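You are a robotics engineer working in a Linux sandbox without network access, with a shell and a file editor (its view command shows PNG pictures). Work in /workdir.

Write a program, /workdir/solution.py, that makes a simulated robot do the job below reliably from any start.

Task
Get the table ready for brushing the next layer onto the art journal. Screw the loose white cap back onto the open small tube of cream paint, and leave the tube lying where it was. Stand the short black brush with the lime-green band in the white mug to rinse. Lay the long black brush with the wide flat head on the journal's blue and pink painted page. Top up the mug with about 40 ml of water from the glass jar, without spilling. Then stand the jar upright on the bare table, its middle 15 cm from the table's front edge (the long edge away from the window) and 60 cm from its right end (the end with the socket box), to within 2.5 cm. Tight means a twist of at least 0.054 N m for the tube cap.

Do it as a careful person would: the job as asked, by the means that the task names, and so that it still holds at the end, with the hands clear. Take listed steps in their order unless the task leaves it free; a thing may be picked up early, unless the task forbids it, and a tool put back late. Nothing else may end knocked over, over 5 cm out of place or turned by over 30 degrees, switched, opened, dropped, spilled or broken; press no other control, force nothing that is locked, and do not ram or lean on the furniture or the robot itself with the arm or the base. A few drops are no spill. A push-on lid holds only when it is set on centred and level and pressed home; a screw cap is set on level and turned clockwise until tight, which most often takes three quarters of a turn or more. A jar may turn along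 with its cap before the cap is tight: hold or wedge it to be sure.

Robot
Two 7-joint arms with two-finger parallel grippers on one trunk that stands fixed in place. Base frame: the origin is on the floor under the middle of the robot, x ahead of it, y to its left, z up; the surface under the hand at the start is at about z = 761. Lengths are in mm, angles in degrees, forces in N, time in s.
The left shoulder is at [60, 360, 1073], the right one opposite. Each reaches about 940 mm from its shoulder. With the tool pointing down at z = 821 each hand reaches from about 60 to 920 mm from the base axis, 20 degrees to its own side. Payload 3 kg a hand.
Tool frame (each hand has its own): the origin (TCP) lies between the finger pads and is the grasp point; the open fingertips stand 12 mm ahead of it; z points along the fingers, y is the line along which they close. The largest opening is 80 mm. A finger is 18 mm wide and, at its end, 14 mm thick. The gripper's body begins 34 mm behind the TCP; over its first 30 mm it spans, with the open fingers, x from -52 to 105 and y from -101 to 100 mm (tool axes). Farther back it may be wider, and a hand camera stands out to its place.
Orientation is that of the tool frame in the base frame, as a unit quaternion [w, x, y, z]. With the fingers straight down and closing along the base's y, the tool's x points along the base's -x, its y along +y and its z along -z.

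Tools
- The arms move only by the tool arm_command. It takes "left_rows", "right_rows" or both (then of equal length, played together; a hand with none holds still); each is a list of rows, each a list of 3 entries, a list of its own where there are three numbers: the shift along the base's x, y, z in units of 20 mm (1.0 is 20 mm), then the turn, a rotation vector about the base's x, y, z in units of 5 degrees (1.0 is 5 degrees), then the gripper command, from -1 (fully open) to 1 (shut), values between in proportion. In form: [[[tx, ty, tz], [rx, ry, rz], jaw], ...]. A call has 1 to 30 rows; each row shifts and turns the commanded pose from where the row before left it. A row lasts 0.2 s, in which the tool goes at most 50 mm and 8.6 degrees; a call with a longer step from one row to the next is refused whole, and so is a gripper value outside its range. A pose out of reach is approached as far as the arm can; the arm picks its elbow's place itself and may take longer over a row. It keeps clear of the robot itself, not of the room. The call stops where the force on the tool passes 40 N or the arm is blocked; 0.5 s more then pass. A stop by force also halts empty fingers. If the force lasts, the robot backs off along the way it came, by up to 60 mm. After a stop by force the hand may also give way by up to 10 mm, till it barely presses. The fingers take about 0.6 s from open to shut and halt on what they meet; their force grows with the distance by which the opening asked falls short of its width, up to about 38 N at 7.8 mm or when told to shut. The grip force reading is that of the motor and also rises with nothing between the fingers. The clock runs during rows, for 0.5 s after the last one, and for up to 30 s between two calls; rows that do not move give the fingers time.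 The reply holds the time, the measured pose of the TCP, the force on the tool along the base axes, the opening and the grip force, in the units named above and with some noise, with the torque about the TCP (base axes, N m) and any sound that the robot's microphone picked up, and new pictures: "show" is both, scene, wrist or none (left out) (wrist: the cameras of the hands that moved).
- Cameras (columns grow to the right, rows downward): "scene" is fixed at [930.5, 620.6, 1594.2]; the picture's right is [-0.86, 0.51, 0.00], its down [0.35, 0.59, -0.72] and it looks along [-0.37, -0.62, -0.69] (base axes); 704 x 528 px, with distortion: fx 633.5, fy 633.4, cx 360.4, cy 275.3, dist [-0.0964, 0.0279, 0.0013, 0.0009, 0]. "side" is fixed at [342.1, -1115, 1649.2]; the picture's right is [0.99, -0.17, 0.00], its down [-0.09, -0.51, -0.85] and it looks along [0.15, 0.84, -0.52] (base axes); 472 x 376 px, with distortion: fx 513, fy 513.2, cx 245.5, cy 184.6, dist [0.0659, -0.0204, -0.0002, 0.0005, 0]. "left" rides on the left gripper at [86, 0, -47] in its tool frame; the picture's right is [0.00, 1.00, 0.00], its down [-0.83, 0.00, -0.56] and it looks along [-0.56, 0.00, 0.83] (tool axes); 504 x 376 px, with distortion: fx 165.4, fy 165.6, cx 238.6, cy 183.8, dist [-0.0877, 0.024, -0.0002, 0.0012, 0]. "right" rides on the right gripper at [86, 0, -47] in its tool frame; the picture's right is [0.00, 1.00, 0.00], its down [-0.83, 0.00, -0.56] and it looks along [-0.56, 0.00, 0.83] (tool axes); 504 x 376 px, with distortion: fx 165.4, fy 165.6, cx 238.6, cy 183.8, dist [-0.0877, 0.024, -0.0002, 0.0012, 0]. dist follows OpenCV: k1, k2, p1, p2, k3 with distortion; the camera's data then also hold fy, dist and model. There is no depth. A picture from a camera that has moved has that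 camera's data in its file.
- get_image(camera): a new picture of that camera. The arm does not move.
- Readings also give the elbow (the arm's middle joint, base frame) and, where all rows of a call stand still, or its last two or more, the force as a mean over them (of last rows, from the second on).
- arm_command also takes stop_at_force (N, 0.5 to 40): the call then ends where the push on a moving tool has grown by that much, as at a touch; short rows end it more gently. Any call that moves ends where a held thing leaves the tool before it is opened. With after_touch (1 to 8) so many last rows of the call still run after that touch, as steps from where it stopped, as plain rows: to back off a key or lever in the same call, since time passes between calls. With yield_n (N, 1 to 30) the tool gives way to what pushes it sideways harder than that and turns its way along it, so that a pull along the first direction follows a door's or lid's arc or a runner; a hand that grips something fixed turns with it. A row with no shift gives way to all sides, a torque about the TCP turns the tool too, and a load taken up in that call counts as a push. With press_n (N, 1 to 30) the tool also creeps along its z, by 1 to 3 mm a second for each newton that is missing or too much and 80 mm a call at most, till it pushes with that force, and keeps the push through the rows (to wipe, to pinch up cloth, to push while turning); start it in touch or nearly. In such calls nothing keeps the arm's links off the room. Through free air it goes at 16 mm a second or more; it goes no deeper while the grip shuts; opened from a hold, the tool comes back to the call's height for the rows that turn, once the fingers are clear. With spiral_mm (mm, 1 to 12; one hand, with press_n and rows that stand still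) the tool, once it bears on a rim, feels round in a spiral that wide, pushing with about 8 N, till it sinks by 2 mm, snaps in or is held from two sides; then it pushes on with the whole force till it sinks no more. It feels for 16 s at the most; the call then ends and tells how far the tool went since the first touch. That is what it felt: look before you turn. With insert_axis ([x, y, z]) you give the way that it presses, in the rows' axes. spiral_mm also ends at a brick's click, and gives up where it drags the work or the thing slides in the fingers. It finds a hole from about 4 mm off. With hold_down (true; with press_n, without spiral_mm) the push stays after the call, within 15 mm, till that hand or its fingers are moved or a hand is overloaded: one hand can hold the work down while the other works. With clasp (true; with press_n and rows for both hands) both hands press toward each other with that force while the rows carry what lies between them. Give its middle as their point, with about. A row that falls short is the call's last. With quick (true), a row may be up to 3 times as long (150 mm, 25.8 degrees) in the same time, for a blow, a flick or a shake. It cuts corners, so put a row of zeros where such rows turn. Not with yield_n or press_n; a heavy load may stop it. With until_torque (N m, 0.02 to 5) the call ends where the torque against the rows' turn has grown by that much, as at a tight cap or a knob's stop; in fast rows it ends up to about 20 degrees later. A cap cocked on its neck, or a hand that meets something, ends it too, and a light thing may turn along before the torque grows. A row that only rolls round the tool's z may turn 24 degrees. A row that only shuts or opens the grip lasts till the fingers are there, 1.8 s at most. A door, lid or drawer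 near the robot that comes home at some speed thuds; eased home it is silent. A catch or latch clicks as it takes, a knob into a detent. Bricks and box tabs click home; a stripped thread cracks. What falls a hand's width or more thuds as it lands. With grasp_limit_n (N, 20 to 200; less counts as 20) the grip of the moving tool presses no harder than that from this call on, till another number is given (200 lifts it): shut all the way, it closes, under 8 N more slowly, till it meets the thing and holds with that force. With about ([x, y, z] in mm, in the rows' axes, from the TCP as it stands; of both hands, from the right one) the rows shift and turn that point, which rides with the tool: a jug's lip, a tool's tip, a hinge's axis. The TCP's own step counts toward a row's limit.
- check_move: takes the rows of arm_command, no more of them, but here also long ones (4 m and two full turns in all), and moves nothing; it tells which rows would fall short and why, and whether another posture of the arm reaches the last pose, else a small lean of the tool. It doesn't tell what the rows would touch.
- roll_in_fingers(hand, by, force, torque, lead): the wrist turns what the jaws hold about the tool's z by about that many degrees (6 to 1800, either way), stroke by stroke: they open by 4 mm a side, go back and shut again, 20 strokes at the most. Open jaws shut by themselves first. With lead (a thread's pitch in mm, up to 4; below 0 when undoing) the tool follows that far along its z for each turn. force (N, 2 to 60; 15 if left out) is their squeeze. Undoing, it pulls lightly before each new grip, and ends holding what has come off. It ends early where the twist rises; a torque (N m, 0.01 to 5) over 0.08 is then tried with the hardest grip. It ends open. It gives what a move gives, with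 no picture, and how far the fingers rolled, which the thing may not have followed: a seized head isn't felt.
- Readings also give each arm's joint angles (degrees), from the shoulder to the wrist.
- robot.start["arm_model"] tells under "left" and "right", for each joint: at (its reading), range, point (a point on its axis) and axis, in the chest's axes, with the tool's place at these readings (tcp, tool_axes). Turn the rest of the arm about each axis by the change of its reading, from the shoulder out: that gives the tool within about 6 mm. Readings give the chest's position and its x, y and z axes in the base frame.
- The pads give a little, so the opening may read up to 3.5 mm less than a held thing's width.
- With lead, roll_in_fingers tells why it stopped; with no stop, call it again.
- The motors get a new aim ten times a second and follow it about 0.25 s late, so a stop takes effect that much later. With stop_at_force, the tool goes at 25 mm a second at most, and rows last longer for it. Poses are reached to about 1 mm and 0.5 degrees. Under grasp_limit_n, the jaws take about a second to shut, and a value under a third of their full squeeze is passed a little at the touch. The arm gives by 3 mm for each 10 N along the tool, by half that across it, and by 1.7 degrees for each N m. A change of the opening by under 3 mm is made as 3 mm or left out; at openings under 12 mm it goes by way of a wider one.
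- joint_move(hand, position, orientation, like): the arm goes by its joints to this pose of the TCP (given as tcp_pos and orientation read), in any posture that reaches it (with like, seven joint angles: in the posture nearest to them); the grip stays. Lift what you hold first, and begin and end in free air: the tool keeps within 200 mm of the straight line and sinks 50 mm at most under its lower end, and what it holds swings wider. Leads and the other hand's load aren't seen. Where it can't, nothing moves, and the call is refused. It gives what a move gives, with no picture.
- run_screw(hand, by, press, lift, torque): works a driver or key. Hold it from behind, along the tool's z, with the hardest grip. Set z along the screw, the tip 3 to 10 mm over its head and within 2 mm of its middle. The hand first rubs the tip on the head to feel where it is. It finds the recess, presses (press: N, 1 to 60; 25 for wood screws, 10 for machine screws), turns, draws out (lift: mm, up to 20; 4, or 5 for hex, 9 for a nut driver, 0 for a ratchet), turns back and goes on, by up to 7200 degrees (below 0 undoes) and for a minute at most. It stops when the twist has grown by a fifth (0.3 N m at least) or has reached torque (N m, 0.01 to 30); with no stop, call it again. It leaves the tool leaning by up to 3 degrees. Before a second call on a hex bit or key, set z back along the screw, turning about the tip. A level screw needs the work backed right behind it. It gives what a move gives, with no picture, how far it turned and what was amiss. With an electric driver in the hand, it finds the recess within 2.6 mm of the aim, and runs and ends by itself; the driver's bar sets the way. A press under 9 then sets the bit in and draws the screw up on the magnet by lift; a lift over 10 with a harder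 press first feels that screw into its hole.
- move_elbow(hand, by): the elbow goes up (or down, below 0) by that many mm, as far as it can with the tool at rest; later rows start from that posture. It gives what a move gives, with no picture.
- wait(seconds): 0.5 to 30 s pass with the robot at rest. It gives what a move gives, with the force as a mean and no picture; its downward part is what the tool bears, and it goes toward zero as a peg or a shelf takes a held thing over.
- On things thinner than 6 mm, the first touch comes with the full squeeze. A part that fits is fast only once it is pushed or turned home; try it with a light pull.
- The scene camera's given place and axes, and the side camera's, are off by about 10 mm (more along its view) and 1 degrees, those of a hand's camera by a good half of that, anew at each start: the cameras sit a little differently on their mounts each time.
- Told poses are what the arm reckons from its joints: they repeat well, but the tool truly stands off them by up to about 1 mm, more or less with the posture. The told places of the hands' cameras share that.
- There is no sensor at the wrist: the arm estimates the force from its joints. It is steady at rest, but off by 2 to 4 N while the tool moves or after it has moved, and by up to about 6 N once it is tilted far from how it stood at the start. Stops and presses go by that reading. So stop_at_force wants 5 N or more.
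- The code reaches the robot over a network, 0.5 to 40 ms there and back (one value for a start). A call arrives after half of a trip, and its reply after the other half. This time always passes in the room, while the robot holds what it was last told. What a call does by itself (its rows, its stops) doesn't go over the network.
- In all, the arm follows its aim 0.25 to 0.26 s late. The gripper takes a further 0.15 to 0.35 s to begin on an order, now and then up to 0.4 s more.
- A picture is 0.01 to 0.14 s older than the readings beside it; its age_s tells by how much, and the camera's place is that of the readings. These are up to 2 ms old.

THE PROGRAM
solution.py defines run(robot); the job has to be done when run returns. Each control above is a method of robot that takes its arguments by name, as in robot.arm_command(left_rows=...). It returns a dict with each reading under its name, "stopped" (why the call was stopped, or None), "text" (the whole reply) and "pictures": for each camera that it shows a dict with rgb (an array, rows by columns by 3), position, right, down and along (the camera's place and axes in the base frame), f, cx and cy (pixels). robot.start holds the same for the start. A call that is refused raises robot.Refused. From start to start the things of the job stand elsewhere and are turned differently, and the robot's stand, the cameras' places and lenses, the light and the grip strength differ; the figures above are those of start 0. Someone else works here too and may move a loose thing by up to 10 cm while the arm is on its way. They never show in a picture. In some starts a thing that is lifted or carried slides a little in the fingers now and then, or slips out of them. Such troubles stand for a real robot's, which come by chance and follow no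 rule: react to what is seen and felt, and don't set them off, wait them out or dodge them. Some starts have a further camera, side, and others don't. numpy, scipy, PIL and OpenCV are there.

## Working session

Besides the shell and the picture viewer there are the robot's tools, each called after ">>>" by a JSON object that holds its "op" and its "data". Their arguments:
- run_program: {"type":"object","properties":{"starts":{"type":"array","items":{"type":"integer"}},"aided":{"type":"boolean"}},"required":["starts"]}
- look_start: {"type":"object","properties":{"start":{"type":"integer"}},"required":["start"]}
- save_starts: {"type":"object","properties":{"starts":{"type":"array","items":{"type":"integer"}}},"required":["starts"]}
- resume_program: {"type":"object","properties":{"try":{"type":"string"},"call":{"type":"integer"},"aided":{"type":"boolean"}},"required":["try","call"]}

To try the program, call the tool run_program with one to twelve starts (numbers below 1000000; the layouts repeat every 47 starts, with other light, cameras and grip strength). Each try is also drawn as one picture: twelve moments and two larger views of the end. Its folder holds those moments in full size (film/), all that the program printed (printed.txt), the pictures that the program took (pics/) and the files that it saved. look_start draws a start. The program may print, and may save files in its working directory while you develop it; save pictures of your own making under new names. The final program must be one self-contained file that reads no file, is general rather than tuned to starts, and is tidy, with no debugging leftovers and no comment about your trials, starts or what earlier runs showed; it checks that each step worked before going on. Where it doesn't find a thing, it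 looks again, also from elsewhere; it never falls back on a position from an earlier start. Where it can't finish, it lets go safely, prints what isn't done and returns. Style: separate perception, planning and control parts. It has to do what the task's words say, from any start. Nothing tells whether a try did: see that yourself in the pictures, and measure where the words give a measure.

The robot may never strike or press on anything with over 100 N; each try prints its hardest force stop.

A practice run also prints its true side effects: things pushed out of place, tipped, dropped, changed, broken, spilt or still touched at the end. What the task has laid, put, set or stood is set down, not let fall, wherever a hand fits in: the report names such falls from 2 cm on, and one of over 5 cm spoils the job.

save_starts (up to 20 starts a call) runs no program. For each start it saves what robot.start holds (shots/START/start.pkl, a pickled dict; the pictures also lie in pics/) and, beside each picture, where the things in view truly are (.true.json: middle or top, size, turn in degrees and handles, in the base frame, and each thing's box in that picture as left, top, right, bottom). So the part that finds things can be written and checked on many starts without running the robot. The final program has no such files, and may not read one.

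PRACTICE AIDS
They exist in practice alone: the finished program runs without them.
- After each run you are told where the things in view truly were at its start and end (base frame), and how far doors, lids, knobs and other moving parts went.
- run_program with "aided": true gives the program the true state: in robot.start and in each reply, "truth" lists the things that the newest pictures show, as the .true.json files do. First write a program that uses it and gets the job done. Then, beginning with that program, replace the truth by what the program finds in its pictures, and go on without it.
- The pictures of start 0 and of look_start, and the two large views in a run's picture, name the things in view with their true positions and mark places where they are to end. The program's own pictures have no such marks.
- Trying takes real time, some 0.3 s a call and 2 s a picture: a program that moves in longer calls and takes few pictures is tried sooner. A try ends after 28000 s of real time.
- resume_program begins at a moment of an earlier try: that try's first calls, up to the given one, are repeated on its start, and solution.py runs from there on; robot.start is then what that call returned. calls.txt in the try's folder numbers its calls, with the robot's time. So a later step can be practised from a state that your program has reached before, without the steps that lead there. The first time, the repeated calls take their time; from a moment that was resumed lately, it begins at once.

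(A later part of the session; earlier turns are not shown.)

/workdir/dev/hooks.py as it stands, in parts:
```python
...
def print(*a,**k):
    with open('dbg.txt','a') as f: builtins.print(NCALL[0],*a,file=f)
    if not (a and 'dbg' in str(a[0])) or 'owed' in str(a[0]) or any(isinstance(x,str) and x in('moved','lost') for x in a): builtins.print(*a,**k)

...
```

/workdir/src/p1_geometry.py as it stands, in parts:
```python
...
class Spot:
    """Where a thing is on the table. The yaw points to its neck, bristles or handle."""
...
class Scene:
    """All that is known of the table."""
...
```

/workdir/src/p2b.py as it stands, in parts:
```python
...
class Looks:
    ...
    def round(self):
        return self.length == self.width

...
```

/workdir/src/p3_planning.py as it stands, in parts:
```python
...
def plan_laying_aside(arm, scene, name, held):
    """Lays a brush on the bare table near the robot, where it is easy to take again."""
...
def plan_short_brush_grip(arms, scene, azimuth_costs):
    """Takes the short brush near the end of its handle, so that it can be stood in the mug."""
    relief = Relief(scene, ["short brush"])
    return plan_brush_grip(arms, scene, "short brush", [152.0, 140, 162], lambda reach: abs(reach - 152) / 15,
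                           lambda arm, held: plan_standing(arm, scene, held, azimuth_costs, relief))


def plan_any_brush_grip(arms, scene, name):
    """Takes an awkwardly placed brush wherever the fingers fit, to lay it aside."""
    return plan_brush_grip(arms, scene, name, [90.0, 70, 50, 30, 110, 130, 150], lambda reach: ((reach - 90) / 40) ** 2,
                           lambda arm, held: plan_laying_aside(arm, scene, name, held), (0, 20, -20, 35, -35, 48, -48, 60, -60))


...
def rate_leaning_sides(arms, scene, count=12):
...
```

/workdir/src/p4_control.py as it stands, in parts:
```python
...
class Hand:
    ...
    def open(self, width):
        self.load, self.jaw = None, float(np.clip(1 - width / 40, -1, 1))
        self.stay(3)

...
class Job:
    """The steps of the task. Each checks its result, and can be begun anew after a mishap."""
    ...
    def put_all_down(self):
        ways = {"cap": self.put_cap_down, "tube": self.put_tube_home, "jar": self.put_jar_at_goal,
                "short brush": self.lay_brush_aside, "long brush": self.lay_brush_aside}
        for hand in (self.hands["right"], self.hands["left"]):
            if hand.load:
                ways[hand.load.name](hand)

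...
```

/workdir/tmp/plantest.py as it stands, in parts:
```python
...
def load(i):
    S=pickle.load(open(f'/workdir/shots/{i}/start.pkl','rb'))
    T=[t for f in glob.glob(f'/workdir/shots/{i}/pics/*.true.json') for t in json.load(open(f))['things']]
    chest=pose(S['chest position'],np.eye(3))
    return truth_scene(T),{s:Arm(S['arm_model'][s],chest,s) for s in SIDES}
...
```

```bash
cd /workdir; cat > dev/sc.py <<'E'
import sys,pickle,os,time
os.environ['OMP_NUM_THREADS']='1'; os.environ['OPENBLAS_NUM_THREADS']='1'
src=''.join(open('/workdir/src/'+f).read() for f in 'p1_geometry.py p2a.py p2b.py p2c.py p2d.py p3_planning.py p4_control.py'.split())
exec(compile(src,'sol','exec'))
np.set_printoptions(linewidth=220,suppress=True,precision=1)
class _R: start=pickle.load(open('/workdir/shots/0/start.pkl','rb'))
arms=Job(_R()).arms
def scene_of(n):
    d=pickle.load(open(f'/workdir/tmp/scenes/{n}.pkl','rb'))
    s=Scene(things={k:Spot(*v) for k,v in d['things'].items() if k!='cap'},clutter=d['clutter'],jar_goal=Spot(*d['goal']),capped=True)
    return s
E
cat > tmp/t70.py <<'E'
exec(open('/workdir/dev/sc.py').read())
for n in map(int,sys.argv[1:]):
    t=time.time(); s=scene_of(n); sides=rate_leaning_sides(arms,s)
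    d=plan_short_brush_grip(arms,s,sides)
    a=plan_any_brush_grip(arms,s,'short brush')
    out=[n,'mug',np.array([s.things['mug'].x,s.things['mug'].y]),'direct',d and (d.side,d.notes['shape'],round(d.cost,1)),'any',a and (a.side,a.notes['shape'])]
    if a:
        l=plan_laying_aside(arms[a.side],s,'short brush',a.notes['held'])
        s2=replace(s,things=s.things|{'short brush':Spot(*l.notes['middle'][:2],l.notes['yaw'])})
        d2=plan_short_brush_grip(arms,s2,sides)
        out+=['aside',l.notes['middle'][:2],l.notes['yaw'],'then',d2 and (d2.side,d2.notes['shape'],round(d2.cost,1))]
    print(*out,round(time.time()-t),flush=True)
E
time (seq 0 33 | xargs -P2 -n6 python tmp/t70.py | sed 's/np.float64//g; s/array//g' | sort -n)
```

```text
0 mug [898.4  89.7] direct ('left', ([152.,   0.,   0.,   0.,   0.]), (0.8)) any ('left', ([90.,  0.,  0.,  0.,  0.])) aside [ 411.2 -150. ] 0.0 then ('left', ([152.,   0.,   0.,   0.,   0.]), (0.8)) 29
1 mug [ 919.3 -110.7] direct ('right', ([152.,   0.,   0.,   0.,   0.]), (0.8)) any ('left', ([90.,  0.,  0.,  0.,  0.])) aside [ 460.5 -196. ] 0.0 then ('right', ([152., -12.,   0.,   0.,   0.]), (5.3)) 29
2 mug [856.3 -20. ] direct ('left', ([152.,   0.,   0.,   0.,   0.]), (0.8)) any ('left', ([90.,  0.,  0.,  0.,  0.])) aside [ 412.3 -196. ] 0.0 then ('left', ([152.,   0.,   0.,   0.,   0.]), (0.9)) 31
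3 mug [893.1  19.6] direct ('right', ([152.,  12., 180.,   0.,   0.]), (1.7)) any ('right', ([130.,  12., 180.,   0.,   0.])) aside [ 411.9 -148. ] -90.0 then ('left', ([152.,  12.,   0.,   0.,   0.]), (0.9)) 16
4 mug [899.2  22. ] direct ('left', ([152.,   0.,   0.,   0.,   0.]), (1.0)) any ('left', ([90.,  0.,  0.,  0.,  0.])) aside [ 412.1 -148. ] 0.0 then ('left', ([152.,   0.,   0.,   0.,   0.]), (1.0)) 31
5 mug [929.6  38.8] direct ('left', ([152.,  12.,   0.,   0.,   0.]), (1.9)) any ('left', ([90.,  0.,  0.,  0.,  0.])) aside [ 410.8 -148. ] 0.0 then ('left', ([152.,  22., 180.,   0.,   0.]), (1.7)) 27
6 mug [866.  -91.7] direct ('right', ([152.,   0.,   0.,   0.,   0.]), (0.7)) any ('left', ([90.,  0.,  0.,  0.,  0.])) aside [ 462.3 -244. ] 0.0 then ('left', ([152.,  12.,   0.,   0.,   0.]), (2.0)) 34
7 mug [910.  -13.6] direct ('left', ([152.,  12.,   0.,   0.,   0.]), (1.1)) any ('left', ([90.,  0.,  0.,  0.,  0.])) aside [ 461.2 -150. ] 0.0 then ('left', ([152.,  12.,   0.,   0.,   0.]), (1.1)) 22
8 mug [ 900.3 -113.1] direct ('right', ([152.,   0.,   0.,   0.,   0.]), (1.0)) any ('left', ([90.,  0.,  0.,  0.,  0.])) aside [ 372.3 -198. ] 0.0 then ('left', ([152.,  22., 180.,   0.,   0.]), (20.9)) 23
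9 mug [864.4 -42.3] direct ('right', ([152.,   0.,   0.,   0.,   0.]), (0.8)) any ('right', ([90.,  0.,  0.,  0.,  0.])) aside [ 460.8 -140. ] 0.0 then ('left', ([152.,  12.,   0.,   0.,   0.]), (1.2)) 17
10 mug [865.1 -42.9] direct ('right', ([152.,   0.,   0.,   0.,   0.]), (0.8)) any ('left', ([90.,  0.,  0.,  0.,  0.])) aside [ 461.2 -200. ] 0.0 then ('left', ([152.,  12.,   0.,   0.,   0.]), (1.3)) 29
11 mug [914.  -6.] direct None any ('right', ([ 90. , -12. , 180. ,   4.5,  20. ])) aside [ 411.2 -188. ] 0.0 then ('left', ([152.,  22., 180.,   0.,   0.]), (1.6)) 11
12 mug [ 926.8 -105.1] direct ('right', ([152.,  12., 180.,   0.,   0.]), (1.6)) any ('left', ([90.,  0.,  0.,  0.,  0.])) aside [ 411.8 -250. ] 0.0 then None 25
13 mug [875.7 -30.7] direct ('left', ([152.,  12.,   0.,   0.,   0.]), (1.4)) any ('left', ([90.,  0.,  0.,  0.,  0.])) aside [ 461.8 -148. ] -30.0 then ('left', ([152.,  12.,   0.,   0.,   0.]), (1.4)) 28
14 mug [880.8  43.1] direct ('left', ([152.,   0.,   0.,   0.,   0.]), (0.8)) any ('left', ([90.,  0.,  0.,  0.,  0.])) aside [ 410.7 -148. ] 0.0 then ('left', ([152.,   0.,   0.,   0.,   0.]), (0.8)) 26
15 mug [814.3   8.8] direct ('left', ([152.,   0.,   0.,   0.,   0.]), (0.7)) any ('left', ([90.,  0.,  0.,  0.,  0.])) aside [ 410.7 -146. ] 0.0 then ('left', ([152.,   0.,   0.,   0.,   0.]), (0.7)) 25
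16 mug [815.6 107.6] direct None any ('left', ([ 90. , -37. ,   0. ,   4.5, -48. ])) aside [411.2 -50. ] 0.0 then ('left', ([152.,   0.,   0.,   0.,   0.]), (0.7)) 10
17 mug [815.7 -41.2] direct ('right', ([152.,   0.,   0.,   0.,   0.]), (0.7)) any ('right', ([ 90., -12.,   0.,   0.,   0.])) aside [ 412.3 -196. ] 0.0 then ('left', ([152.,   0.,   0.,   0.,   0.]), (1.1)) 26
18 mug [864.8 -92. ] direct ('right', ([152.,   0.,   0.,   0.,   0.]), (0.8)) any ('right', ([ 90.,   0., 180.,   0.,   0.])) aside [ 461.2 -188. ] 0.0 then ('left', ([152.,  12.,   0.,   0.,   0.]), (1.3)) 20
19 mug [842.8  18.3] direct ('right', ([152.,   0.,   0.,   0.,   0.]), (0.8)) any ('right', ([90.,  0.,  0.,  0.,  0.])) aside [411.2 -86. ] 0.0 then ('left', ([152.,   0.,   0.,   0.,   0.]), (1.2)) 17
20 mug [931.6  40.7] direct None any ('right', ([ 30., -12.,   0.,   0.,  20.])) aside [ 411.5 -148. ] 0.0 then ('left', ([152.,  22., 180.,   0.,   0.]), (2.5)) 14
21 mug [814.7   8.8] direct ('left', ([152.,   0.,   0.,   0.,   0.]), (0.7)) any ('left', ([90.,  0.,  0.,  0.,  0.])) aside [ 411.1 -146. ] 0.0 then ('left', ([152.,   0.,   0.,   0.,   0.]), (0.7)) 28
22 mug [864.7   8.3] direct ('left', ([152.,   0.,   0.,   0.,   0.]), (0.8)) any ('left', ([90.,  0.,  0.,  0.,  0.])) aside [ 460.7 -150. ] 0.0 then ('left', ([152.,   0.,   0.,   0.,   0.]), (0.8)) 23
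23 mug [889.6 -84.8] direct ('right', ([152.,   0.,   0.,   0.,   0.]), (1.0)) any ('left', ([90.,  0.,  0.,  0.,  0.])) aside [ 411.8 -148. ] -30.0 then ('left', ([152.,  12.,   0.,   0.,   0.]), (2.8)) 27
24 mug [912.  -45.6] direct ('right', ([152.,  12., 180.,   0.,   0.]), (1.0)) any ('left', ([90.,  0.,  0.,  0.,  0.])) aside [ 461.5 -198. ] 0.0 then ('left', ([152.,  12.,   0.,   0.,   0.]), (2.3)) 31
25 mug [865.6  15.6] direct ('right', ([152.,   0.,   0.,   0.,   0.]), (1.0)) any ('left', ([90.,  0.,  0.,  0.,  0.])) aside [ 410.4 -148. ] 0.0 then ('left', ([152.,   0.,   0.,   0.,   0.]), (1.1)) 26
26 mug [ 912.3 -140. ] direct ('right', ([152.,   0.,   0.,   0.,   0.]), (0.9)) any ('left', ([90.,  0.,  0.,  0.,  0.])) aside [ 461.8 -244. ] 0.0 then ('right', ([152., -12.,   0.,   0.,   0.]), (2.5)) 25
27 mug [851.2  31.2] direct ('left', ([152.,   0.,   0.,   0.,   0.]), (1.0)) any ('left', ([90.,  0.,  0.,  0.,  0.])) aside [ 411.8 -148. ] -30.0 then ('left', ([152.,   0.,   0.,   0.,   0.]), (1.0)) 25
28 mug [865.7 -92. ] direct ('right', ([152.,   0.,   0.,   0.,   0.]), (0.8)) any ('left', ([90.,  0.,  0.,  0.,  0.])) aside [ 461.5 -248. ] 0.0 then ('left', ([152.,  12.,   0.,   0.,   0.]), (1.5)) 22
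29 mug [816.  -42.4] direct ('right', ([152.,   0.,   0.,   0.,   0.]), (0.7)) any ('left', ([90.,  0.,  0.,  0.,  0.])) aside [ 411.8 -200. ] 0.0 then ('left', ([152.,   0.,   0.,   0.,   0.]), (1.1)) 27
30 mug [703.7  21.3] direct None any ('left', ([ 50. , -37. ,   0. ,  -4.5,  60. ])) aside [411.1  52. ] 0.0 then ('right', ([152.,   0.,   0.,   0.,   0.]), (0.7)) 9
31 mug [ 969.1 -160. ] direct ('right', ([152.,  12., 180.,   0.,   0.]), (2.9)) any ('left', ([90.,  0.,  0.,  0.,  0.])) aside [ 462.7 -196. ] -30.0 then ('right', ([152.,   0.,   0.,   0.,   0.]), (4.8)) 25
32 mug [815.3   9.8] direct ('left', ([152.,   0.,   0.,   0.,   0.]), (0.7)) any ('left', ([90.,  0.,  0.,  0.,  0.])) aside [ 411.5 -148. ] 0.0 then ('left', ([152.,   0.,   0.,   0.,   0.]), (0.7)) 25
33 mug [865.1 -41.6] direct ('right', ([152.,   0.,   0.,   0.,   0.]), (0.8)) any ('left', ([90.,  0.,  0.,  0.,  0.])) aside [ 461.1 -198. ] 0.0 then ('left', ([152.,  12.,   0.,   0.,   0.]), (1.3)) 22
real	7m14.657s
user	13m21.775s
sys	0m2.661s
```

```bash
cd /workdir; ls; cat build.sh; wc -l src/*; grep -n "def " src/p3_planning.py
```

```text
__pycache__
build.sh
dev
pics
runs
shots
solution.py
src
start0
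tmp
#!/bin/bash
cd /workdir
PARTS="src/p1_geometry.py src/p2a.py src/p2b.py src/p2c.py src/p2d.py src/p3_planning.py src/p4_control.py"
case $1 in
 dev) cat $PARTS dev/hooks.py $2 > solution.py;;
 final) cat $PARTS > solution.py;;
esac
python -m py_compile solution.py && wc -l solution.py
   190 src/p1_geometry.py
   159 src/p2a.py
   264 src/p2b.py
    96 src/p2c.py
   155 src/p2d.py
   791 src/p3_planning.py
   631 src/p4_control.py
  2286 total
19:def box_points(low, high, spacing):
34:def finger_points(opening):
47:    def __init__(self, model, chest, side):
57:    def forward(self, q):
68:    def approach(self, q, goal, rounds):
82:    def postures(self, goals, swivels=0.0, twists=0.0):
93:    def strain(self, q, joints):
101:    def reaches(self, goals):
116:    def __init__(self, scene, without=()):
130:    def add_thing(self, name, spot):
146:    def add_rod(self, a, b, radius):
151:    def lift(self, where, height):
154:    def grow(self, height, sideways, upwards):
159:    def risk(self, points, costs, floor):
167:    def hand_risk(self, poses, opening):
171:    def load_risk(self, poses, load):
174:    def arm_risk(self, joints):
179:    def is_free(self, points):
197:    def subset(self, chosen):
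201:    def risk(self, relief, poses, names):
205:    def screened(self, relief):
214:    def traced(self, relief, q, names):
228:    def cost_if_drifting(self, relief, q):
248:def entries(table, index):
252:def feasible_routes(options, relief, posture=None, batches=4, size=60):
287:def eased_steps(path, shift, spin):
298:def parking_pose(arm):
303:def overhead(arm, poses, height):
314:def descent(arm, final, approach):
320:def cheapest(route_lists):
324:def cost_with_load(route):
329:def with_sequel(routes, kind_of, sequel):
344:def posture_kind(route, stage):
348:def waiting_pose(scene):
353:def neck_viewpoints(neck):
359:def plan_cap_grip(arm, scene):
369:def tube_grip(scene, tube):
373:def tube_transfer(level, other, round_about):
384:def tube_options(arm, poses, cost, held):
391:def plan_tube_grip(arm, scene):
403:def plan_tube_return(arm, scene, start, posture, held, home):
412:def plan_tube_laying(arm, scene, held, home):
419:def plan_tube_shift(arms, scene, home):
432:def brush_grip(scene, name, shape):
455:def brush_opening(skew):
459:def shove_by_turning(relief, grips, held, skew):
466:def misses_near(scene, grips, skew):
472:def brush_grip_options(arm, scene, relief, name, from_tip, cost_of, skew):
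485:def rod_points(ends):
489:def brush_hull(name, held):
494:def plan_laying(arm, scene, name, held, middles, yaws, cost):
510:def plan_laying_aside(arm, scene, name, held):
519:def plan_laying_on_page(arm, scene, held):
527:def plan_head_touch(arms, scene):
540:def leaning_brush(scene, azimuth, lean):
547:def standing_options(arm, scene, held, azimuth_costs):
567:def plan_standing(arm, scene, held, azimuth_costs, relief=None):
572:def plan_brush_grip(arms, scene, name, from_tip, cost_of, sequel, skews=(0.0,)):
581:def plan_short_brush_grip(arms, scene, azimuth_costs):
588:def plan_any_brush_grip(arms, scene, name):
594:def plan_raking(arms, scene, name):
607:    def options(arm):
616:def plan_long_brush_grip(arms, scene):
621:def jar_grips(yaw, pitch):
627:def tipped_jar(scene, direction, tilt, in_jar, aside, back=14.0, least=20.0):
642:def pouring_options(arm, scene):
667:def with_jar_setting(arms, scene, routes, last):
673:def pouring_routes(arms, scene, relief, **search):
677:def plan_pouring(arms, scene):
681:def plan_look_into_jar(arms, scene):
693:def fetching_routes(arms, scene, relief):
705:def plan_jar_fetching(arms, scene):
709:def leaning_costs(scene, routes, count):
723:def rate_leaning_sides(arms, scene, count=12):
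733:def backed_off(grips):
737:def plan_jar_setting(arm, scene, start, posture, in_jar, goal):
754:def jar_volume(tilt, surface):
762:def brimful(tilt):
767:def brim_tilt(volume):
771:def poured(volume, tilts):
780:def tilt_shortfall(volume, tilts, amount):
786:def pouring_tilts(volume, amount):
```

```bash
cd /workdir; cat tmp/t70.py; cat dev/sc.py; grep -n "def " src/p4_control.py
```

```text
exec(open('/workdir/dev/sc.py').read())
for n in map(int,sys.argv[1:]):
    t=time.time(); s=scene_of(n); sides=rate_leaning_sides(arms,s)
    d=plan_short_brush_grip(arms,s,sides)
    a=plan_any_brush_grip(arms,s,'short brush')
    out=[n,'mug',np.array([s.things['mug'].x,s.things['mug'].y]),'direct',d and (d.side,d.notes['shape'],round(d.cost,1)),'any',a and (a.side,a.notes['shape'])]
    if a:
        l=plan_laying_aside(arms[a.side],s,'short brush',a.notes['held'])
        s2=replace(s,things=s.things|{'short brush':Spot(*l.notes['middle'][:2],l.notes['yaw'])})
        d2=plan_short_brush_grip(arms,s2,sides)
        out+=['aside',l.notes['middle'][:2],l.notes['yaw'],'then',d2 and (d2.side,d2.notes['shape'],round(d2.cost,1))]
    print(*out,round(time.time()-t),flush=True)
import sys,pickle,os,time
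os.environ['OMP_NUM_THREADS']='1'; os.environ['OPENBLAS_NUM_THREADS']='1'
src=''.join(open('/workdir/src/'+f).read() for f in 'p1_geometry.py p2a.py p2b.py p2c.py p2d.py p3_planning.py p4_control.py'.split())
exec(compile(src,'sol','exec'))
np.set_printoptions(linewidth=220,suppress=True,precision=1)
class _R: start=pickle.load(open('/workdir/shots/0/start.pkl','rb'))
arms=Job(_R()).arms
def scene_of(n):
    d=pickle.load(open(f'/workdir/tmp/scenes/{n}.pkl','rb'))
    s=Scene(things={k:Spot(*v) for k,v in d['things'].items() if k!='cap'},clutter=d['clutter'],jar_goal=Spot(*d['goal']),capped=True)
    return s
40:    def __init__(self, robot, readings, side):
48:    def reading(self, name):
52:    def pose(self):
56:    def posture(self):
60:    def width(self):
63:    def call(self, control, **arguments):
76:    def check_load(self):
86:    def command(self, rows, **options):
89:    def stay(self, count, **options):
92:    def rows_through(self, poses):
96:    def can_play(self, poses):
99:    def play(self, poses, **options):
108:    def glide(self, *goals, shift=45.0, spin=8.0):
115:    def feel(self, goal, slow, force=6.0):
124:    def move_joints(self, goal, posture=None):
132:    def swing(self, goal, posture=None):
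140:    def open(self, width):
144:    def shut(self, limit=GENTLE_GRIP):
149:    def let_go(self):
154:    def rise(self):
166:    def park(self):
172:    def picture(self, pause):
180:    def __init__(self, robot):
191:    def persist(self, step):
204:    def finish(self):
218:    def put_all_down(self):
227:    def look(self, hand, pause=0.5):
234:    def survey(self):
244:    def look_around(self, hand, stops):
258:    def make_way_for(self, hand):
263:    def enter(self, route, name):
273:    def close_in(self, name, plan):
295:    def fetch(self, name, plan, least, most):
317:    def confirm(self, name, hand, expected, reach, views):
325:    def cap_tube(self):
342:    def set_cap_on_neck(self, turner, holder):
359:    def screw_on(self, turner, holder):
373:    def put_cap_down(self, hand):
381:    def shift_tube_home(self):
384:    def put_tube_home(self, hand):
400:    def fetch_brush(self, name, plan):
416:    def pinch_brush(self, hand, name, pinch):
435:    def rake_in(self, name):
450:    def reach_beside_brush(hand, grip, to_journal):
460:    def lay_brush(self, hand, route, correction):
471:    def lay_brush_aside(self, hand):
476:    def stand_short_brush(self):
501:    def lay_long_brush(self):
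517:    def pour_and_set_jar(self):
533:    def water_in_jar(self):
546:    def move_jar_to_goal(self):
549:    def pour(self, tilts):
565:    def check_jar(self, hand):
573:    def check_jar_and_mug(self, hand, planned_mug):
578:    def tip_jar(self, hand, route, planned_mug, tilts):
580:        def holding(tilts, **where):
598:    def put_jar_at_goal(self, hand):
615:    def stand_jar(hand, final):
623:def run(robot):
```

```bash
cd /workdir; sed -n 315,348p src/p3_planning.py; sed -n 428,622p src/p3_planning.py
```

```text
    """The poses by which a hand comes from travel height to a final pose."""
    above = shifted(approach, UP * 90)
    return {"entry": overhead(arm, above, TABLE + TRAVEL_HEIGHT), "above": above, "near": approach, "final": final}


def cheapest(route_lists):
    return min(itertools.chain(*route_lists), key=lambda route: route.cost, default=None)


def cost_with_load(route):
    """With a load in the hand, it is hard to swing into a posture whose upper arm is rolled over."""
    return route.cost + 2 * (abs(route.postures["entry"][2]) > np.pi / 2)


def with_sequel(routes, kind_of, sequel):
    """The route that is cheapest together with the one that the sequel, a planner, finds to follow it."""
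    best, tried = None, set()
    for route in sorted(routes, key=lambda route: route.cost):
        if kind_of(route) in tried:
            continue
        if len(tried) > (12 if best else 40) or best and route.cost + 1 > best.cost:
            break
        tried.add(kind_of(route))
        following = sequel(route)
        if following and (best is None or route.cost + following.cost < best.cost):
            best = replace(route, cost=route.cost + following.cost)
    return best


def posture_kind(route, stage):
    return route.side, *np.degrees(route.postures[stage]) // 20


def waiting_pose(scene):
                       lambda route: plan_tube_return(arms[route.side], scene, route.poses["lifted"], route.postures["lifted"],
                                                      route.notes["held"], home))


def brush_grip(scene, name, shape):
    """Pinches of a lying brush, one for each row of shape: distance from the tip, pitch, roll, cant and skew.

    Also gives where the brush's tip and end then are in the tool frame, and the way to a close journal edge.
    """
    brush, length, radius = scene.things[name], BRUSH_LENGTH[name], BRUSH_RADIUS[name]
    reach, pitch, roll, cant, skew = shape.T
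    page = scene.things["page"]
    floor = TABLE + PAGE_HEIGHT * on_page(page, brush.point(0.0))
    opening = brush_opening(np.abs(skew).max())
    axes = turn(brush.along, cant) @ tool_axes(brush.yaw, pitch, roll)
    lowest = (finger_points(opening) @ np.swapaxes(axes, 1, 2))[..., 2].min(1)
    upward = turn(brush.along, cant) @ UP
    position = brush.point(floor + radius, length / 2 - reach) + upward * ((0.8 - radius - lowest) / upward[:, 2])[:, None]
    held = carried(np.linalg.inv(pose(position, axes)), brush.point(floor + radius, [length / 2, -length / 2]))
    outward = heading(brush.yaw + 90) * np.sign((page.point(0.0) - position) @ heading(brush.yaw + 90))[:, None]
    along, gaps = combinations([-FINGER_HALF_WIDTH, FINGER_HALF_WIDTH], np.arange(0, 30, 0.25))
    blocked = on_page(page, position[:, None] + along[:, None] * brush.along + gaps[:, None] * outward[:, None], 1.0)
    slack = np.where(blocked & (floor == TABLE), gaps, np.inf).min(1) - FINGER_THICKNESS - radius
    squeeze = (opening / 2 - radius - 0.45 * slack).clip(0, opening / 2 - radius + 0.5)
    return pose(position - outward * squeeze[:, None], turn(UP, skew) @ axes), held, outward * (squeeze > 2)[:, None]


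def brush_opening(skew):
    return 22.0 + 0.4 * abs(skew)


def shove_by_turning(relief, grips, held, skew):
    """How far a brush may push something aside as a skewed pinch turns it."""
    rod = carried(grips, rod_points(held))
    travel = np.linalg.norm(rod - grips[:, None, :3, 3], axis=-1) * abs(np.radians(skew))
    return (travel * (relief.grown[1][relief.GRID.cells(rod)] > TABLE + 2 * PAGE_HEIGHT)).max(1)


def misses_near(scene, grips, skew):
    """How often a pinch like each of these has failed."""
    places = np.reshape([place for place, its_skew in scene.missed_pinches if its_skew == skew], (-1, 3))
    return (np.linalg.norm(grips[:, None, :3, 3] - places, axis=-1) < 22).sum(1)


def brush_grip_options(arm, scene, relief, name, from_tip, cost_of, skew):
    shape = np.stack(combinations(from_tip, [0.0, -12, 12, -22, 22, -30, 30, -37, 37, -44, 44], [0.0, 180],
                                  np.array([0.0, -1.3, 1.3]) * BRUSH_RADIUS[name], [skew]), -1)
    grips, held, _ = brush_grip(scene, name, shape)
    riding_up = (np.abs(shape[:, 1]) > 15) * ((np.abs(shape[:, 1]) + abs(skew) - 60).clip(0) / 15) ** 2
    cost = cost_of(shape[:, 0]) + (shape[:, 1] / 25) ** 2 + np.abs(shape[:, 3]) / 4 + (skew / 20) ** 2 + riding_up
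    misses = misses_near(scene, grips, skew)
    cost += shove_by_turning(relief, grips, held, skew) / 8 + 6 * misses
    by_corners = (shape[:, 1] != 0) & (shape[:, 0] > BRUSH_LENGTH[name] - 45)
    return Options(arm, descent(arm, grips, shifted(grips, UP * 40)), cost, brush_opening(skew), "final",
                   notes={"held": held, "shape": shape, "skew": shape[:, 4], "misses": misses, "by corners": by_corners})


def rod_points(ends):
    return ends[..., :1, :] + np.linspace(0, 1, 24)[:, None] * (ends[..., 1:, :] - ends[..., :1, :])


def brush_hull(name, held):
    """Points round a held brush, in the tool frame."""
    return (rod_points(held)[:, None] + points_at(0, [-2.6, 2.6], [-1.6, 1.6]) * BRUSH_RADIUS[name]).reshape(-1, 3)


def plan_laying(arm, scene, name, held, middles, yaws, cost):
    """Lays a held brush level with its middle at one of the given points."""
    along = unit(held[0] - held[1])
    across = unit(np.array([0.0, 1, 0]) - along * along[1])
    normal = np.cross(along, across)
    sign = -np.sign(normal[2])
    axes = turn(UP, yaws) @ np.stack([along, across * sign, normal * sign])
    finals = pose(middles + UP * BRUSH_RADIUS[name] - axes @ held.mean(0), axes)
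    lowest = carried(finals, finger_points(10))[..., 2].min(1)
    finals = shifted(finals, UP * (middles[:, 2] + 0.8 - lowest).clip(0)[:, None])
    options = Options(arm, descent(arm, finals, shifted(finals, UP * 40)), cost, 24, "final",
                      np.tile(rod_points(held), (len(cost), 1, 1)), ("entry", "above", "near", "final"),
                      {"middle": middles, "yaw": yaws})
    return min(feasible_routes(options, Relief(scene, [name])), key=cost_with_load, default=None)


def plan_laying_aside(arm, scene, name, held):
    """Lays a brush on the bare table near the robot, where it is easy to take again."""
    yaw, x, y = combinations([0.0, 30, -30, 60, -60, 90, -90], [40.0, 0], [0.0, 60, -60, -120])
    middles = scene.jar_goal.point(TABLE) + np.stack([x, y, 0 * x], -1)
    footprints = middles[:, None] + np.linspace(-125, 125, 14)[:, None] * heading(yaw)[:, None]
    cost = np.where(Relief(scene, [name]).is_free(footprints), np.abs(yaw) / 90 + np.abs(y) / 100, np.inf)
    return plan_laying(arm, scene, name, held, middles, yaw, cost)


def plan_laying_on_page(arm, scene, held):
    page = scene.things["page"]
    slant, flip, aside = combinations([27.0, -27, 15, -15, 0], [0.0, 180], [0.0, -15, 15])
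    middles = page.point(TABLE + PAGE_HEIGHT) + aside[:, None] * heading(page.yaw + 90)
    cost = (27 - np.abs(slant)) / 20 + np.abs(aside) / 10
    return plan_laying(arm, scene, "long brush", held, middles, page.yaw + slant + flip, cost)


def plan_head_touch(arms, scene):
    """Lowers the shut fingers onto the ferrule of the laid long brush, which settles its head flat."""
    brush, relief = scene.things["long brush"], Relief(scene, ["long brush"])
    swerve, pitch, roll = combinations(np.arange(0.0, 360, 45), [0.0, 10, 20, 32], [0.0, 180])
    axes = tool_axes(brush.yaw + swerve, pitch, roll)
    tips = np.array([[x, 0, FINGER_TIP] for x in (-FINGER_HALF_WIDTH, FINGER_HALF_WIDTH)]) @ np.swapaxes(axes, 1, 2)
    contact = np.where(pitch[:, None] > 0, tips[np.arange(len(tips)), tips[..., 2].argmin(1)], tips.mean(1))
    finals = pose(brush.point(TABLE + PAGE_HEIGHT + 4, BRUSH_LENGTH["long brush"] / 2 - 25) - contact, axes)
    cost = pitch / 15 * (1 + 2 * (swerve % 180 > 0))
    return cheapest(feasible_routes(Options(arm, descent(arm, finals, shifted(finals, UP * 26)), cost, 0, "final"), relief)
                    for arm in arms.values())


def leaning_brush(scene, azimuth, lean):
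    """The tip and the end of the short brush in the mug, with its tip near the wall that it leans away from."""
    foot = scene.things["mug"].point(TABLE + MUG_FLOOR + 3) - heading(azimuth) * (MUG_BORE - 13)
    axis = heading(azimuth) * np.sin(np.radians(lean))[..., None] + UP * np.cos(np.radians(lean))[..., None]
    return np.stack([foot, foot + axis * BRUSH_LENGTH["short brush"]], -2)


def standing_options(arm, scene, held, azimuth_costs):
    """Ways to stand the held short brush in the mug; azimuth_costs rates the sides that it may lean to."""
    index, lean, spin = combinations(np.arange(len(azimuth_costs)), [31.0, 24, 17, 11], np.arange(0.0, 360, 15))
    azimuth = index * 360.0 / len(azimuth_costs)
    ends = leaning_brush(scene, azimuth, lean)
    down, along = unit(ends[:, 0] - ends[:, 1]), unit(held[0] - held[1])
    across = unit(np.array([0.0, 1, 0]) - along * along[1])
    level = np.einsum("nij,nj->ni", turn(down, spin), heading(azimuth + 90))
    axes = np.stack([down, level, np.cross(down, level)], -1) @ np.stack([along, across, np.cross(along, across)])
    finals = pose(ends[:, 0] - axes @ held[0], axes)
    centred = scene.things["mug"].point(TABLE + MUG_HEIGHT + 20) - ends[:, 0]
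    near, clear = shifted(finals, centred), shifted(finals, -32 * axes[..., 2])
    inward = axes[..., 1] * np.sign(((arm.shoulder - ends[:, 1]) * axes[..., 1]).sum(1, keepdims=True))
    poses = {"entry": overhead(arm, near, TABLE + TRAVEL_HEIGHT + 30), "near": near, "final": finals,
             "clear": clear, "away": shifted(clear, UP * 90), "aside": shifted(clear, UP * 100 + inward * [80, 80, 0])}
    cost = azimuth_costs[index] + (31 - lean) / 10 + np.where(axes[:, 2, 2] > -0.1, np.inf, 1.5 * (1 + axes[:, 2, 2]))
    return Options(arm, poses, cost, 30, "final", np.tile(rod_points(held), (len(cost), 1, 1)), ("entry", "near"),
                   {"ends": ends, "azimuth": azimuth, "lean": lean})


def plan_standing(arm, scene, held, azimuth_costs, relief=None):
    relief = relief or Relief(scene, ["short brush"])
    return cheapest([feasible_routes(standing_options(arm, scene, held, azimuth_costs), relief)])


def plan_brush_grip(arms, scene, name, from_tip, cost_of, sequel, skews=(0.0,)):
    """The cheapest pinch of a brush, given a planner for what is then done with it."""
    relief = Relief(scene, [name])
    routes = [route for arm in arms.values() for skew in skews
              for route in feasible_routes(brush_grip_options(arm, scene, relief, name, from_tip, cost_of, skew), relief, size=250)]
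    return with_sequel(routes, lambda route: (route.side, *route.notes["shape"]),
                       lambda route: sequel(arms[route.side], route.notes["held"]))


def plan_short_brush_grip(arms, scene, azimuth_costs):
    """Takes the short brush near the end of its handle, so that it can be stood in the mug."""
    relief = Relief(scene, ["short brush"])
    return plan_brush_grip(arms, scene, "short brush", [152.0, 140, 162], lambda reach: abs(reach - 152) / 15,
                           lambda arm, held: plan_standing(arm, scene, held, azimuth_costs, relief))


def plan_any_brush_grip(arms, scene, name):
    """Takes an awkwardly placed brush wherever the fingers fit, to lay it aside."""
    return plan_brush_grip(arms, scene, name, [90.0, 70, 50, 30, 110, 130, 150], lambda reach: ((reach - 90) / 40) ** 2,
                           lambda arm, held: plan_laying_aside(arm, scene, name, held), (0, 20, -20, 35, -35, 48, -48, 60, -60))


def plan_raking(arms, scene, name):
    """Draws a brush that lies across the limit of reach nearer, with one of the spread fingers set down behind it."""
    brush, relief, opening = scene.things[name], Relief(scene, [name]), 80.0
    side, slant, pitch, along, distance = combinations([90.0, -90], [4.0, -4, 30, -30], [15.0, 22, 30, 37],
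                                                       [0.0, 15, -15, 30, -30, 45, -45], [75.0, 50, 30])
    outward, axes = heading(brush.yaw + side), tool_axes(brush.yaw + side + slant, pitch, 180)
    heels = points_at(-FINGER_HALF_WIDTH, [-opening / 2, opening / 2], FINGER_TIP) @ np.swapaxes(axes, 1, 2)
    far_heel = heels[np.arange(len(heels)), np.einsum("nki,ni->nk", heels, outward).argmax(1)]
    finals = pose(brush.point(TABLE + 0.8, along) + outward * 10 - far_heel, axes)
    drawn = shifted(finals, -outward * distance[:, None])
    rod = rod_points(brush.point(TABLE + BRUSH_RADIUS[name], np.array([0.5, -0.5]) * BRUSH_LENGTH[name]))
    cost = (pitch / 25) ** 2 + np.abs(along) / 30 + np.abs(slant) / 30 + (75 - distance) / 20

    def options(arm):
        poses = descent(arm, finals, shifted(finals, UP * 40)) | {"drawn": drawn, "lifted": shifted(drawn, UP * 110)}
        nearer = ((finals[:, :3, 3] - arm.shoulder) * outward).sum(1) > 0
        return Options(arm, poses, np.where(nearer, cost, np.inf), opening, "final",
                       carried(np.linalg.inv(finals), rod), ("final", "drawn"))

    return cheapest(feasible_routes(options(arm), relief, size=100) for arm in arms.values())


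def plan_long_brush_grip(arms, scene):
    return plan_brush_grip(arms, scene, "long brush", [110.0, 85, 135, 60, 160, 185], lambda reach: ((reach - 110) / 35) ** 2,
                           lambda arm, held: plan_laying_on_page(arm, scene, held), (0, 20, -20, 35, -35))


def jar_grips(yaw, pitch):
    """Tool poses on the jar's body with the camera on top, in the frame of the jar's base."""
```

```bash
cd /workdir; sed -n 178,226p src/p4_control.py; sed -n 258,324p src/p4_control.py; sed -n 398,516p src/p4_control.py
```

```text
    """The steps of the task. Each checks its result, and can be begun anew after a mishap."""

    def __init__(self, robot):
        readings = dict(robot.start)
        self.hands = {side: Hand(robot, readings, side) for side in SIDES}
        self.arms = {side: hand.arm for side, hand in self.hands.items()}
        self.scene = Scene()
        self.sight = Sight(self.scene)
        self.tube_home = None
        self.first_volume = None
        self.swivel_allowed = 2.15
        self.rakes_left = 3

    def persist(self, step):
        """Tries a step until it is done; after a mishap all is put down and the table is surveyed again."""
        for attempt in range(ATTEMPTS):
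            try:
                if attempt or not self.scene.things:
                    self.put_all_down()
                    self.survey()
                step()
                return True
            except (Mishap, ValueError) as mishap:
                print(f"trouble: {mishap}")
        return False

    def finish(self):
        """Leaves both hands empty and clear of the table."""
        for remaining in range(TRIES, -1, -1):
            try:
                if remaining > 1:
                    self.put_all_down()
                for hand in self.hands.values():
                    if hand.load:
                        hand.let_go()
                    hand.park()
                return
            except (Mishap, ValueError) as mishap:
                print(f"trouble: {mishap}")

    def put_all_down(self):
        ways = {"cap": self.put_cap_down, "tube": self.put_tube_home, "jar": self.put_jar_at_goal,
                "short brush": self.lay_brush_aside, "long brush": self.lay_brush_aside}
        for hand in (self.hands["right"], self.hands["left"]):
            if hand.load:
                ways[hand.load.name](hand)

    # ---- looking and getting there

    def make_way_for(self, hand):
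        for other in self.hands.values():
            if other is not hand and not other.load:
                other.park()

    def enter(self, route, name):
        """Brings the route's hand to the first pose of the route, in the planned posture."""
        if route is None:
            raise Mishap(f"there is no safe way for the {name}")
        hand = self.hands[route.side]
        self.make_way_for(hand)
        hand.rise()
        hand.swing(route.poses["entry"], route.postures["entry"])
        return hand

    def close_in(self, name, plan):
        """Comes down to just over a thing, looking on the way; plans anew if something has been moved.

        Gives the hand, the route and the shift and turn by which the thing was found off its planned place.
        """
        for _ in range(TRIES):
            planned, route = dict(self.scene.things), plan()
            hand, views = self.enter(route, name), []
            if not hand.load:
                hand.open(route.opening)
            for stage in [stage for stage in ("entry", "above", "near") if stage in route.poses]:
                if views:
                    hand.glide(route.poses[stage])
                views.append(self.look(hand))
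                if not self.sight.follow(name, views) and stage != "entry":
                    raise Mishap(f"the {name} is no longer where it was")
                if any(spot.differs(planned[other]) for other, spot in self.scene.things.items()):
                    break
            else:
                return hand, route, displacement(name, planned[name], self.scene.things[name])
        raise Mishap(f"the {name} could not be approached")

    def fetch(self, name, plan, least, most):
        """Takes a round thing or the tube, checks its width and lifts it; gives the hand and its route."""
        hand, route, correction = self.close_in(name, plan)
        near, final, lifted = (correction @ route.poses[stage] for stage in ("near", "final", "lifted"))
        hand.glide(near, between(near, final, 0.2), shift=15.0)
        if hand.feel(final, slow=6) > 3:
            hand.glide(near, shift=15.0)
            raise Mishap(f"the fingers met something on the way to the {name}")
        hand.shut()
        width = hand.width
        if not least < width < most:
            hand.open(route.opening)
            hand.glide(near, shift=15.0)
            raise Mishap(f"the fingers closed to {width:.0f} mm on the {name}")
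        if name == "jar":
            hand.shut(FULL_GRIP)
        spot, hand.load = self.scene.things.pop(name), Load(name, width, route.notes.get("held"))
        if name == "tube" and self.tube_home is None:
            self.tube_home = spot
        hand.glide(lifted, shift=10.0)
        return hand, route

    def confirm(self, name, hand, expected, reach, views):
        """Checks that a thing that has been let go is seen where it should be."""
        self.scene.things[name] = expected
        if not self.sight.follow(name, views) or self.scene.things[name].distance(expected) > reach:
            raise Mishap(f"the {name} is not where it was put")

    # ---- the cap

    # ---- the brushes

    def fetch_brush(self, name, plan):
        """Takes a lying brush. A slanting pinch may only turn it towards the fingers; then it is pinched again."""
        route = plan()
        if (route is None or abs(route.notes["skew"]) > 30) and self.rakes_left and plan_raking(self.arms, self.scene, name):
            self.rake_in(name)
        for _ in range(TRIES):
            hand, route, _ = self.close_in(name, plan)
            if self.pinch_brush(hand, name, route.notes):
                return hand
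            hand.open(route.opening)
            hand.glide(route.poses["near"], route.poses["above"], shift=20.0)
            if not route.notes["skew"]:
                break
            self.sight.follow(name, [self.look(hand)])
        raise Mishap(f"the fingers did not get hold of the {name}")

    def pinch_brush(self, hand, name, pinch):
        """Pinches and lifts a brush. Until the brush has come up, the pinch is noted as a miss.

        The corners of the pads hold a thin end only if they get right down; other places are tried first if they do not.
        """
        (grip,), (held,), (to_journal,) = brush_grip(self.scene, name, pinch["shape"][None])
        self.scene.missed_pinches.append((grip[:3, 3], pinch["skew"]))
        if self.reach_beside_brush(hand, grip, to_journal) > 0.5 and pinch["by corners"] and not pinch["misses"]:
            return False
        height = hand.pose[2, 3]
        hand.shut()
        if not 2.5 < hand.width < 20 or hand.pose[2, 3] - height > 1.5:
            return False
        hand.load = Load(name, hand.width, held, self.look(hand))
        del self.scene.things[name]
        hand.glide(shifted(hand.pose, UP * 40), shift=12.0)
        self.scene.missed_pinches.pop()
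        return True

    def rake_in(self, name):
        """Draws a brush nearer that cannot be pinched squarely where it lies."""
        self.rakes_left -= 1
        hand, route, correction = self.close_in(name, lambda: plan_raking(self.arms, self.scene, name))
        final, drawn, lifted = (correction @ route.poses[stage] for stage in ("final", "drawn", "lifted"))
        hand.glide(shifted(final, UP * 20), shift=12.0)
        gap = hand.feel(shifted(final, -UP * 4), slow=20, force=5.0) - 4
        if gap > 3:
            raise Mishap(f"the fingers met something behind the {name}")
        hand.glide(shifted(final, UP * (gap + 1)), shifted(drawn, UP * (gap + 1)), shift=5.0)
        hand.glide(lifted, shift=20.0)
        if not self.sight.follow(name, [self.look(hand)]):
            raise Mishap(f"the {name} is not seen where it was drawn to")

    @staticmethod
    def reach_beside_brush(hand, grip, to_journal):
        """Lowers the fingertips till they touch, feeling for the gap beside a close journal; gives how early they touch."""
        for remaining in range(TRIES if to_journal.any() else 0, -1, -1):
            hand.glide(shifted(grip, UP * 22), shifted(grip, UP * 16), shift=12.0)
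            gap = hand.feel(shifted(grip, -UP * 4), slow=20, force=5.0) - 4
            if gap < 3 or not remaining:
                return gap
            grip = shifted(grip, to_journal * (-1.3 if gap > 7 else 0.9))
            hand.glide(shifted(hand.pose, UP * 10))

    def lay_brush(self, hand, route, correction):
        name = hand.load.name
        near, final = correction @ route.poses["near"], correction @ route.poses["final"]
        hand.glide(near)
        hand.feel(final, slow=14)
        hand.open(route.opening)
        hand.glide(near, shift=20.0)
        hand.glide(shifted(near, UP * 80))
        laid = correction @ frame_of(Spot(*route.notes["middle"][:2], route.notes["yaw"]))
        self.confirm(name, hand, Spot(*laid[:2, 3], yaw_of(laid[:3, 0])), 30, [self.look(hand)])

    def lay_brush_aside(self, hand):
        route = plan_laying_aside(hand.arm, self.scene, hand.load.name, hand.load.held)
        self.enter(route, hand.load.name).glide(route.poses["above"])
        self.lay_brush(hand, route, np.eye(4))

    def stand_short_brush(self):
        scene = self.scene
        if scene.standing_brush is not None:
            return
        sides = rate_leaning_sides(self.arms, scene)
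        direct = plan_short_brush_grip(self.arms, scene, sides)
        if direct is None or direct.notes["misses"]:
            self.lay_brush_aside(self.fetch_brush("short brush", lambda: plan_any_brush_grip(self.arms, scene, "short brush")))
        hand = self.fetch_brush("short brush", lambda: plan_short_brush_grip(self.arms, scene, sides))
        _, route, correction = self.close_in("mug", lambda: plan_standing(hand.arm, scene, hand.load.held, sides))
        near, final, clear, away, aside = (correction @ route.poses[stage] for stage in ("near", "final", "clear", "away", "aside"))
        hand.glide(near)
        if band_has_shifted(hand.load.first_view, self.look(hand)):
            raise Mishap("the short brush has swung in the fingers")
        if hand.feel(final, slow=8) > 8:
            hand.glide(near, shift=15.0)
            raise Mishap("the short brush did not go down into the mug")
        hand.open(route.opening)
        hand.glide(clear, shift=8.0)
        views = [self.look(hand)]
        hand.glide(away, aside)
        scene.standing_brush = find_standing_brush(views + [self.look(hand)], scene.things["mug"], 0.48)
        if scene.standing_brush is None:
            raise Mishap("the short brush is not seen in the mug")

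    def lay_long_brush(self):
        scene = self.scene
        hand = self.fetch_brush("long brush", lambda: plan_long_brush_grip(self.arms, scene))
        _, route, correction = self.close_in("page", lambda: plan_laying_on_page(hand.arm, scene, hand.load.held))
        self.lay_brush(hand, route, correction)
        route = plan_head_touch(self.arms, scene)
        if route:
            hand = self.enter(route, "long brush")
            hand.open(0)
            hand.glide(route.poses["above"], route.poses["near"])
            hand.feel(route.poses["final"], slow=20, force=5.0)
            hand.glide(route.poses["above"], shift=20.0)
            self.confirm("long brush", hand, scene.things["long brush"], 25, [self.look(hand)])

    # ---- the water
```

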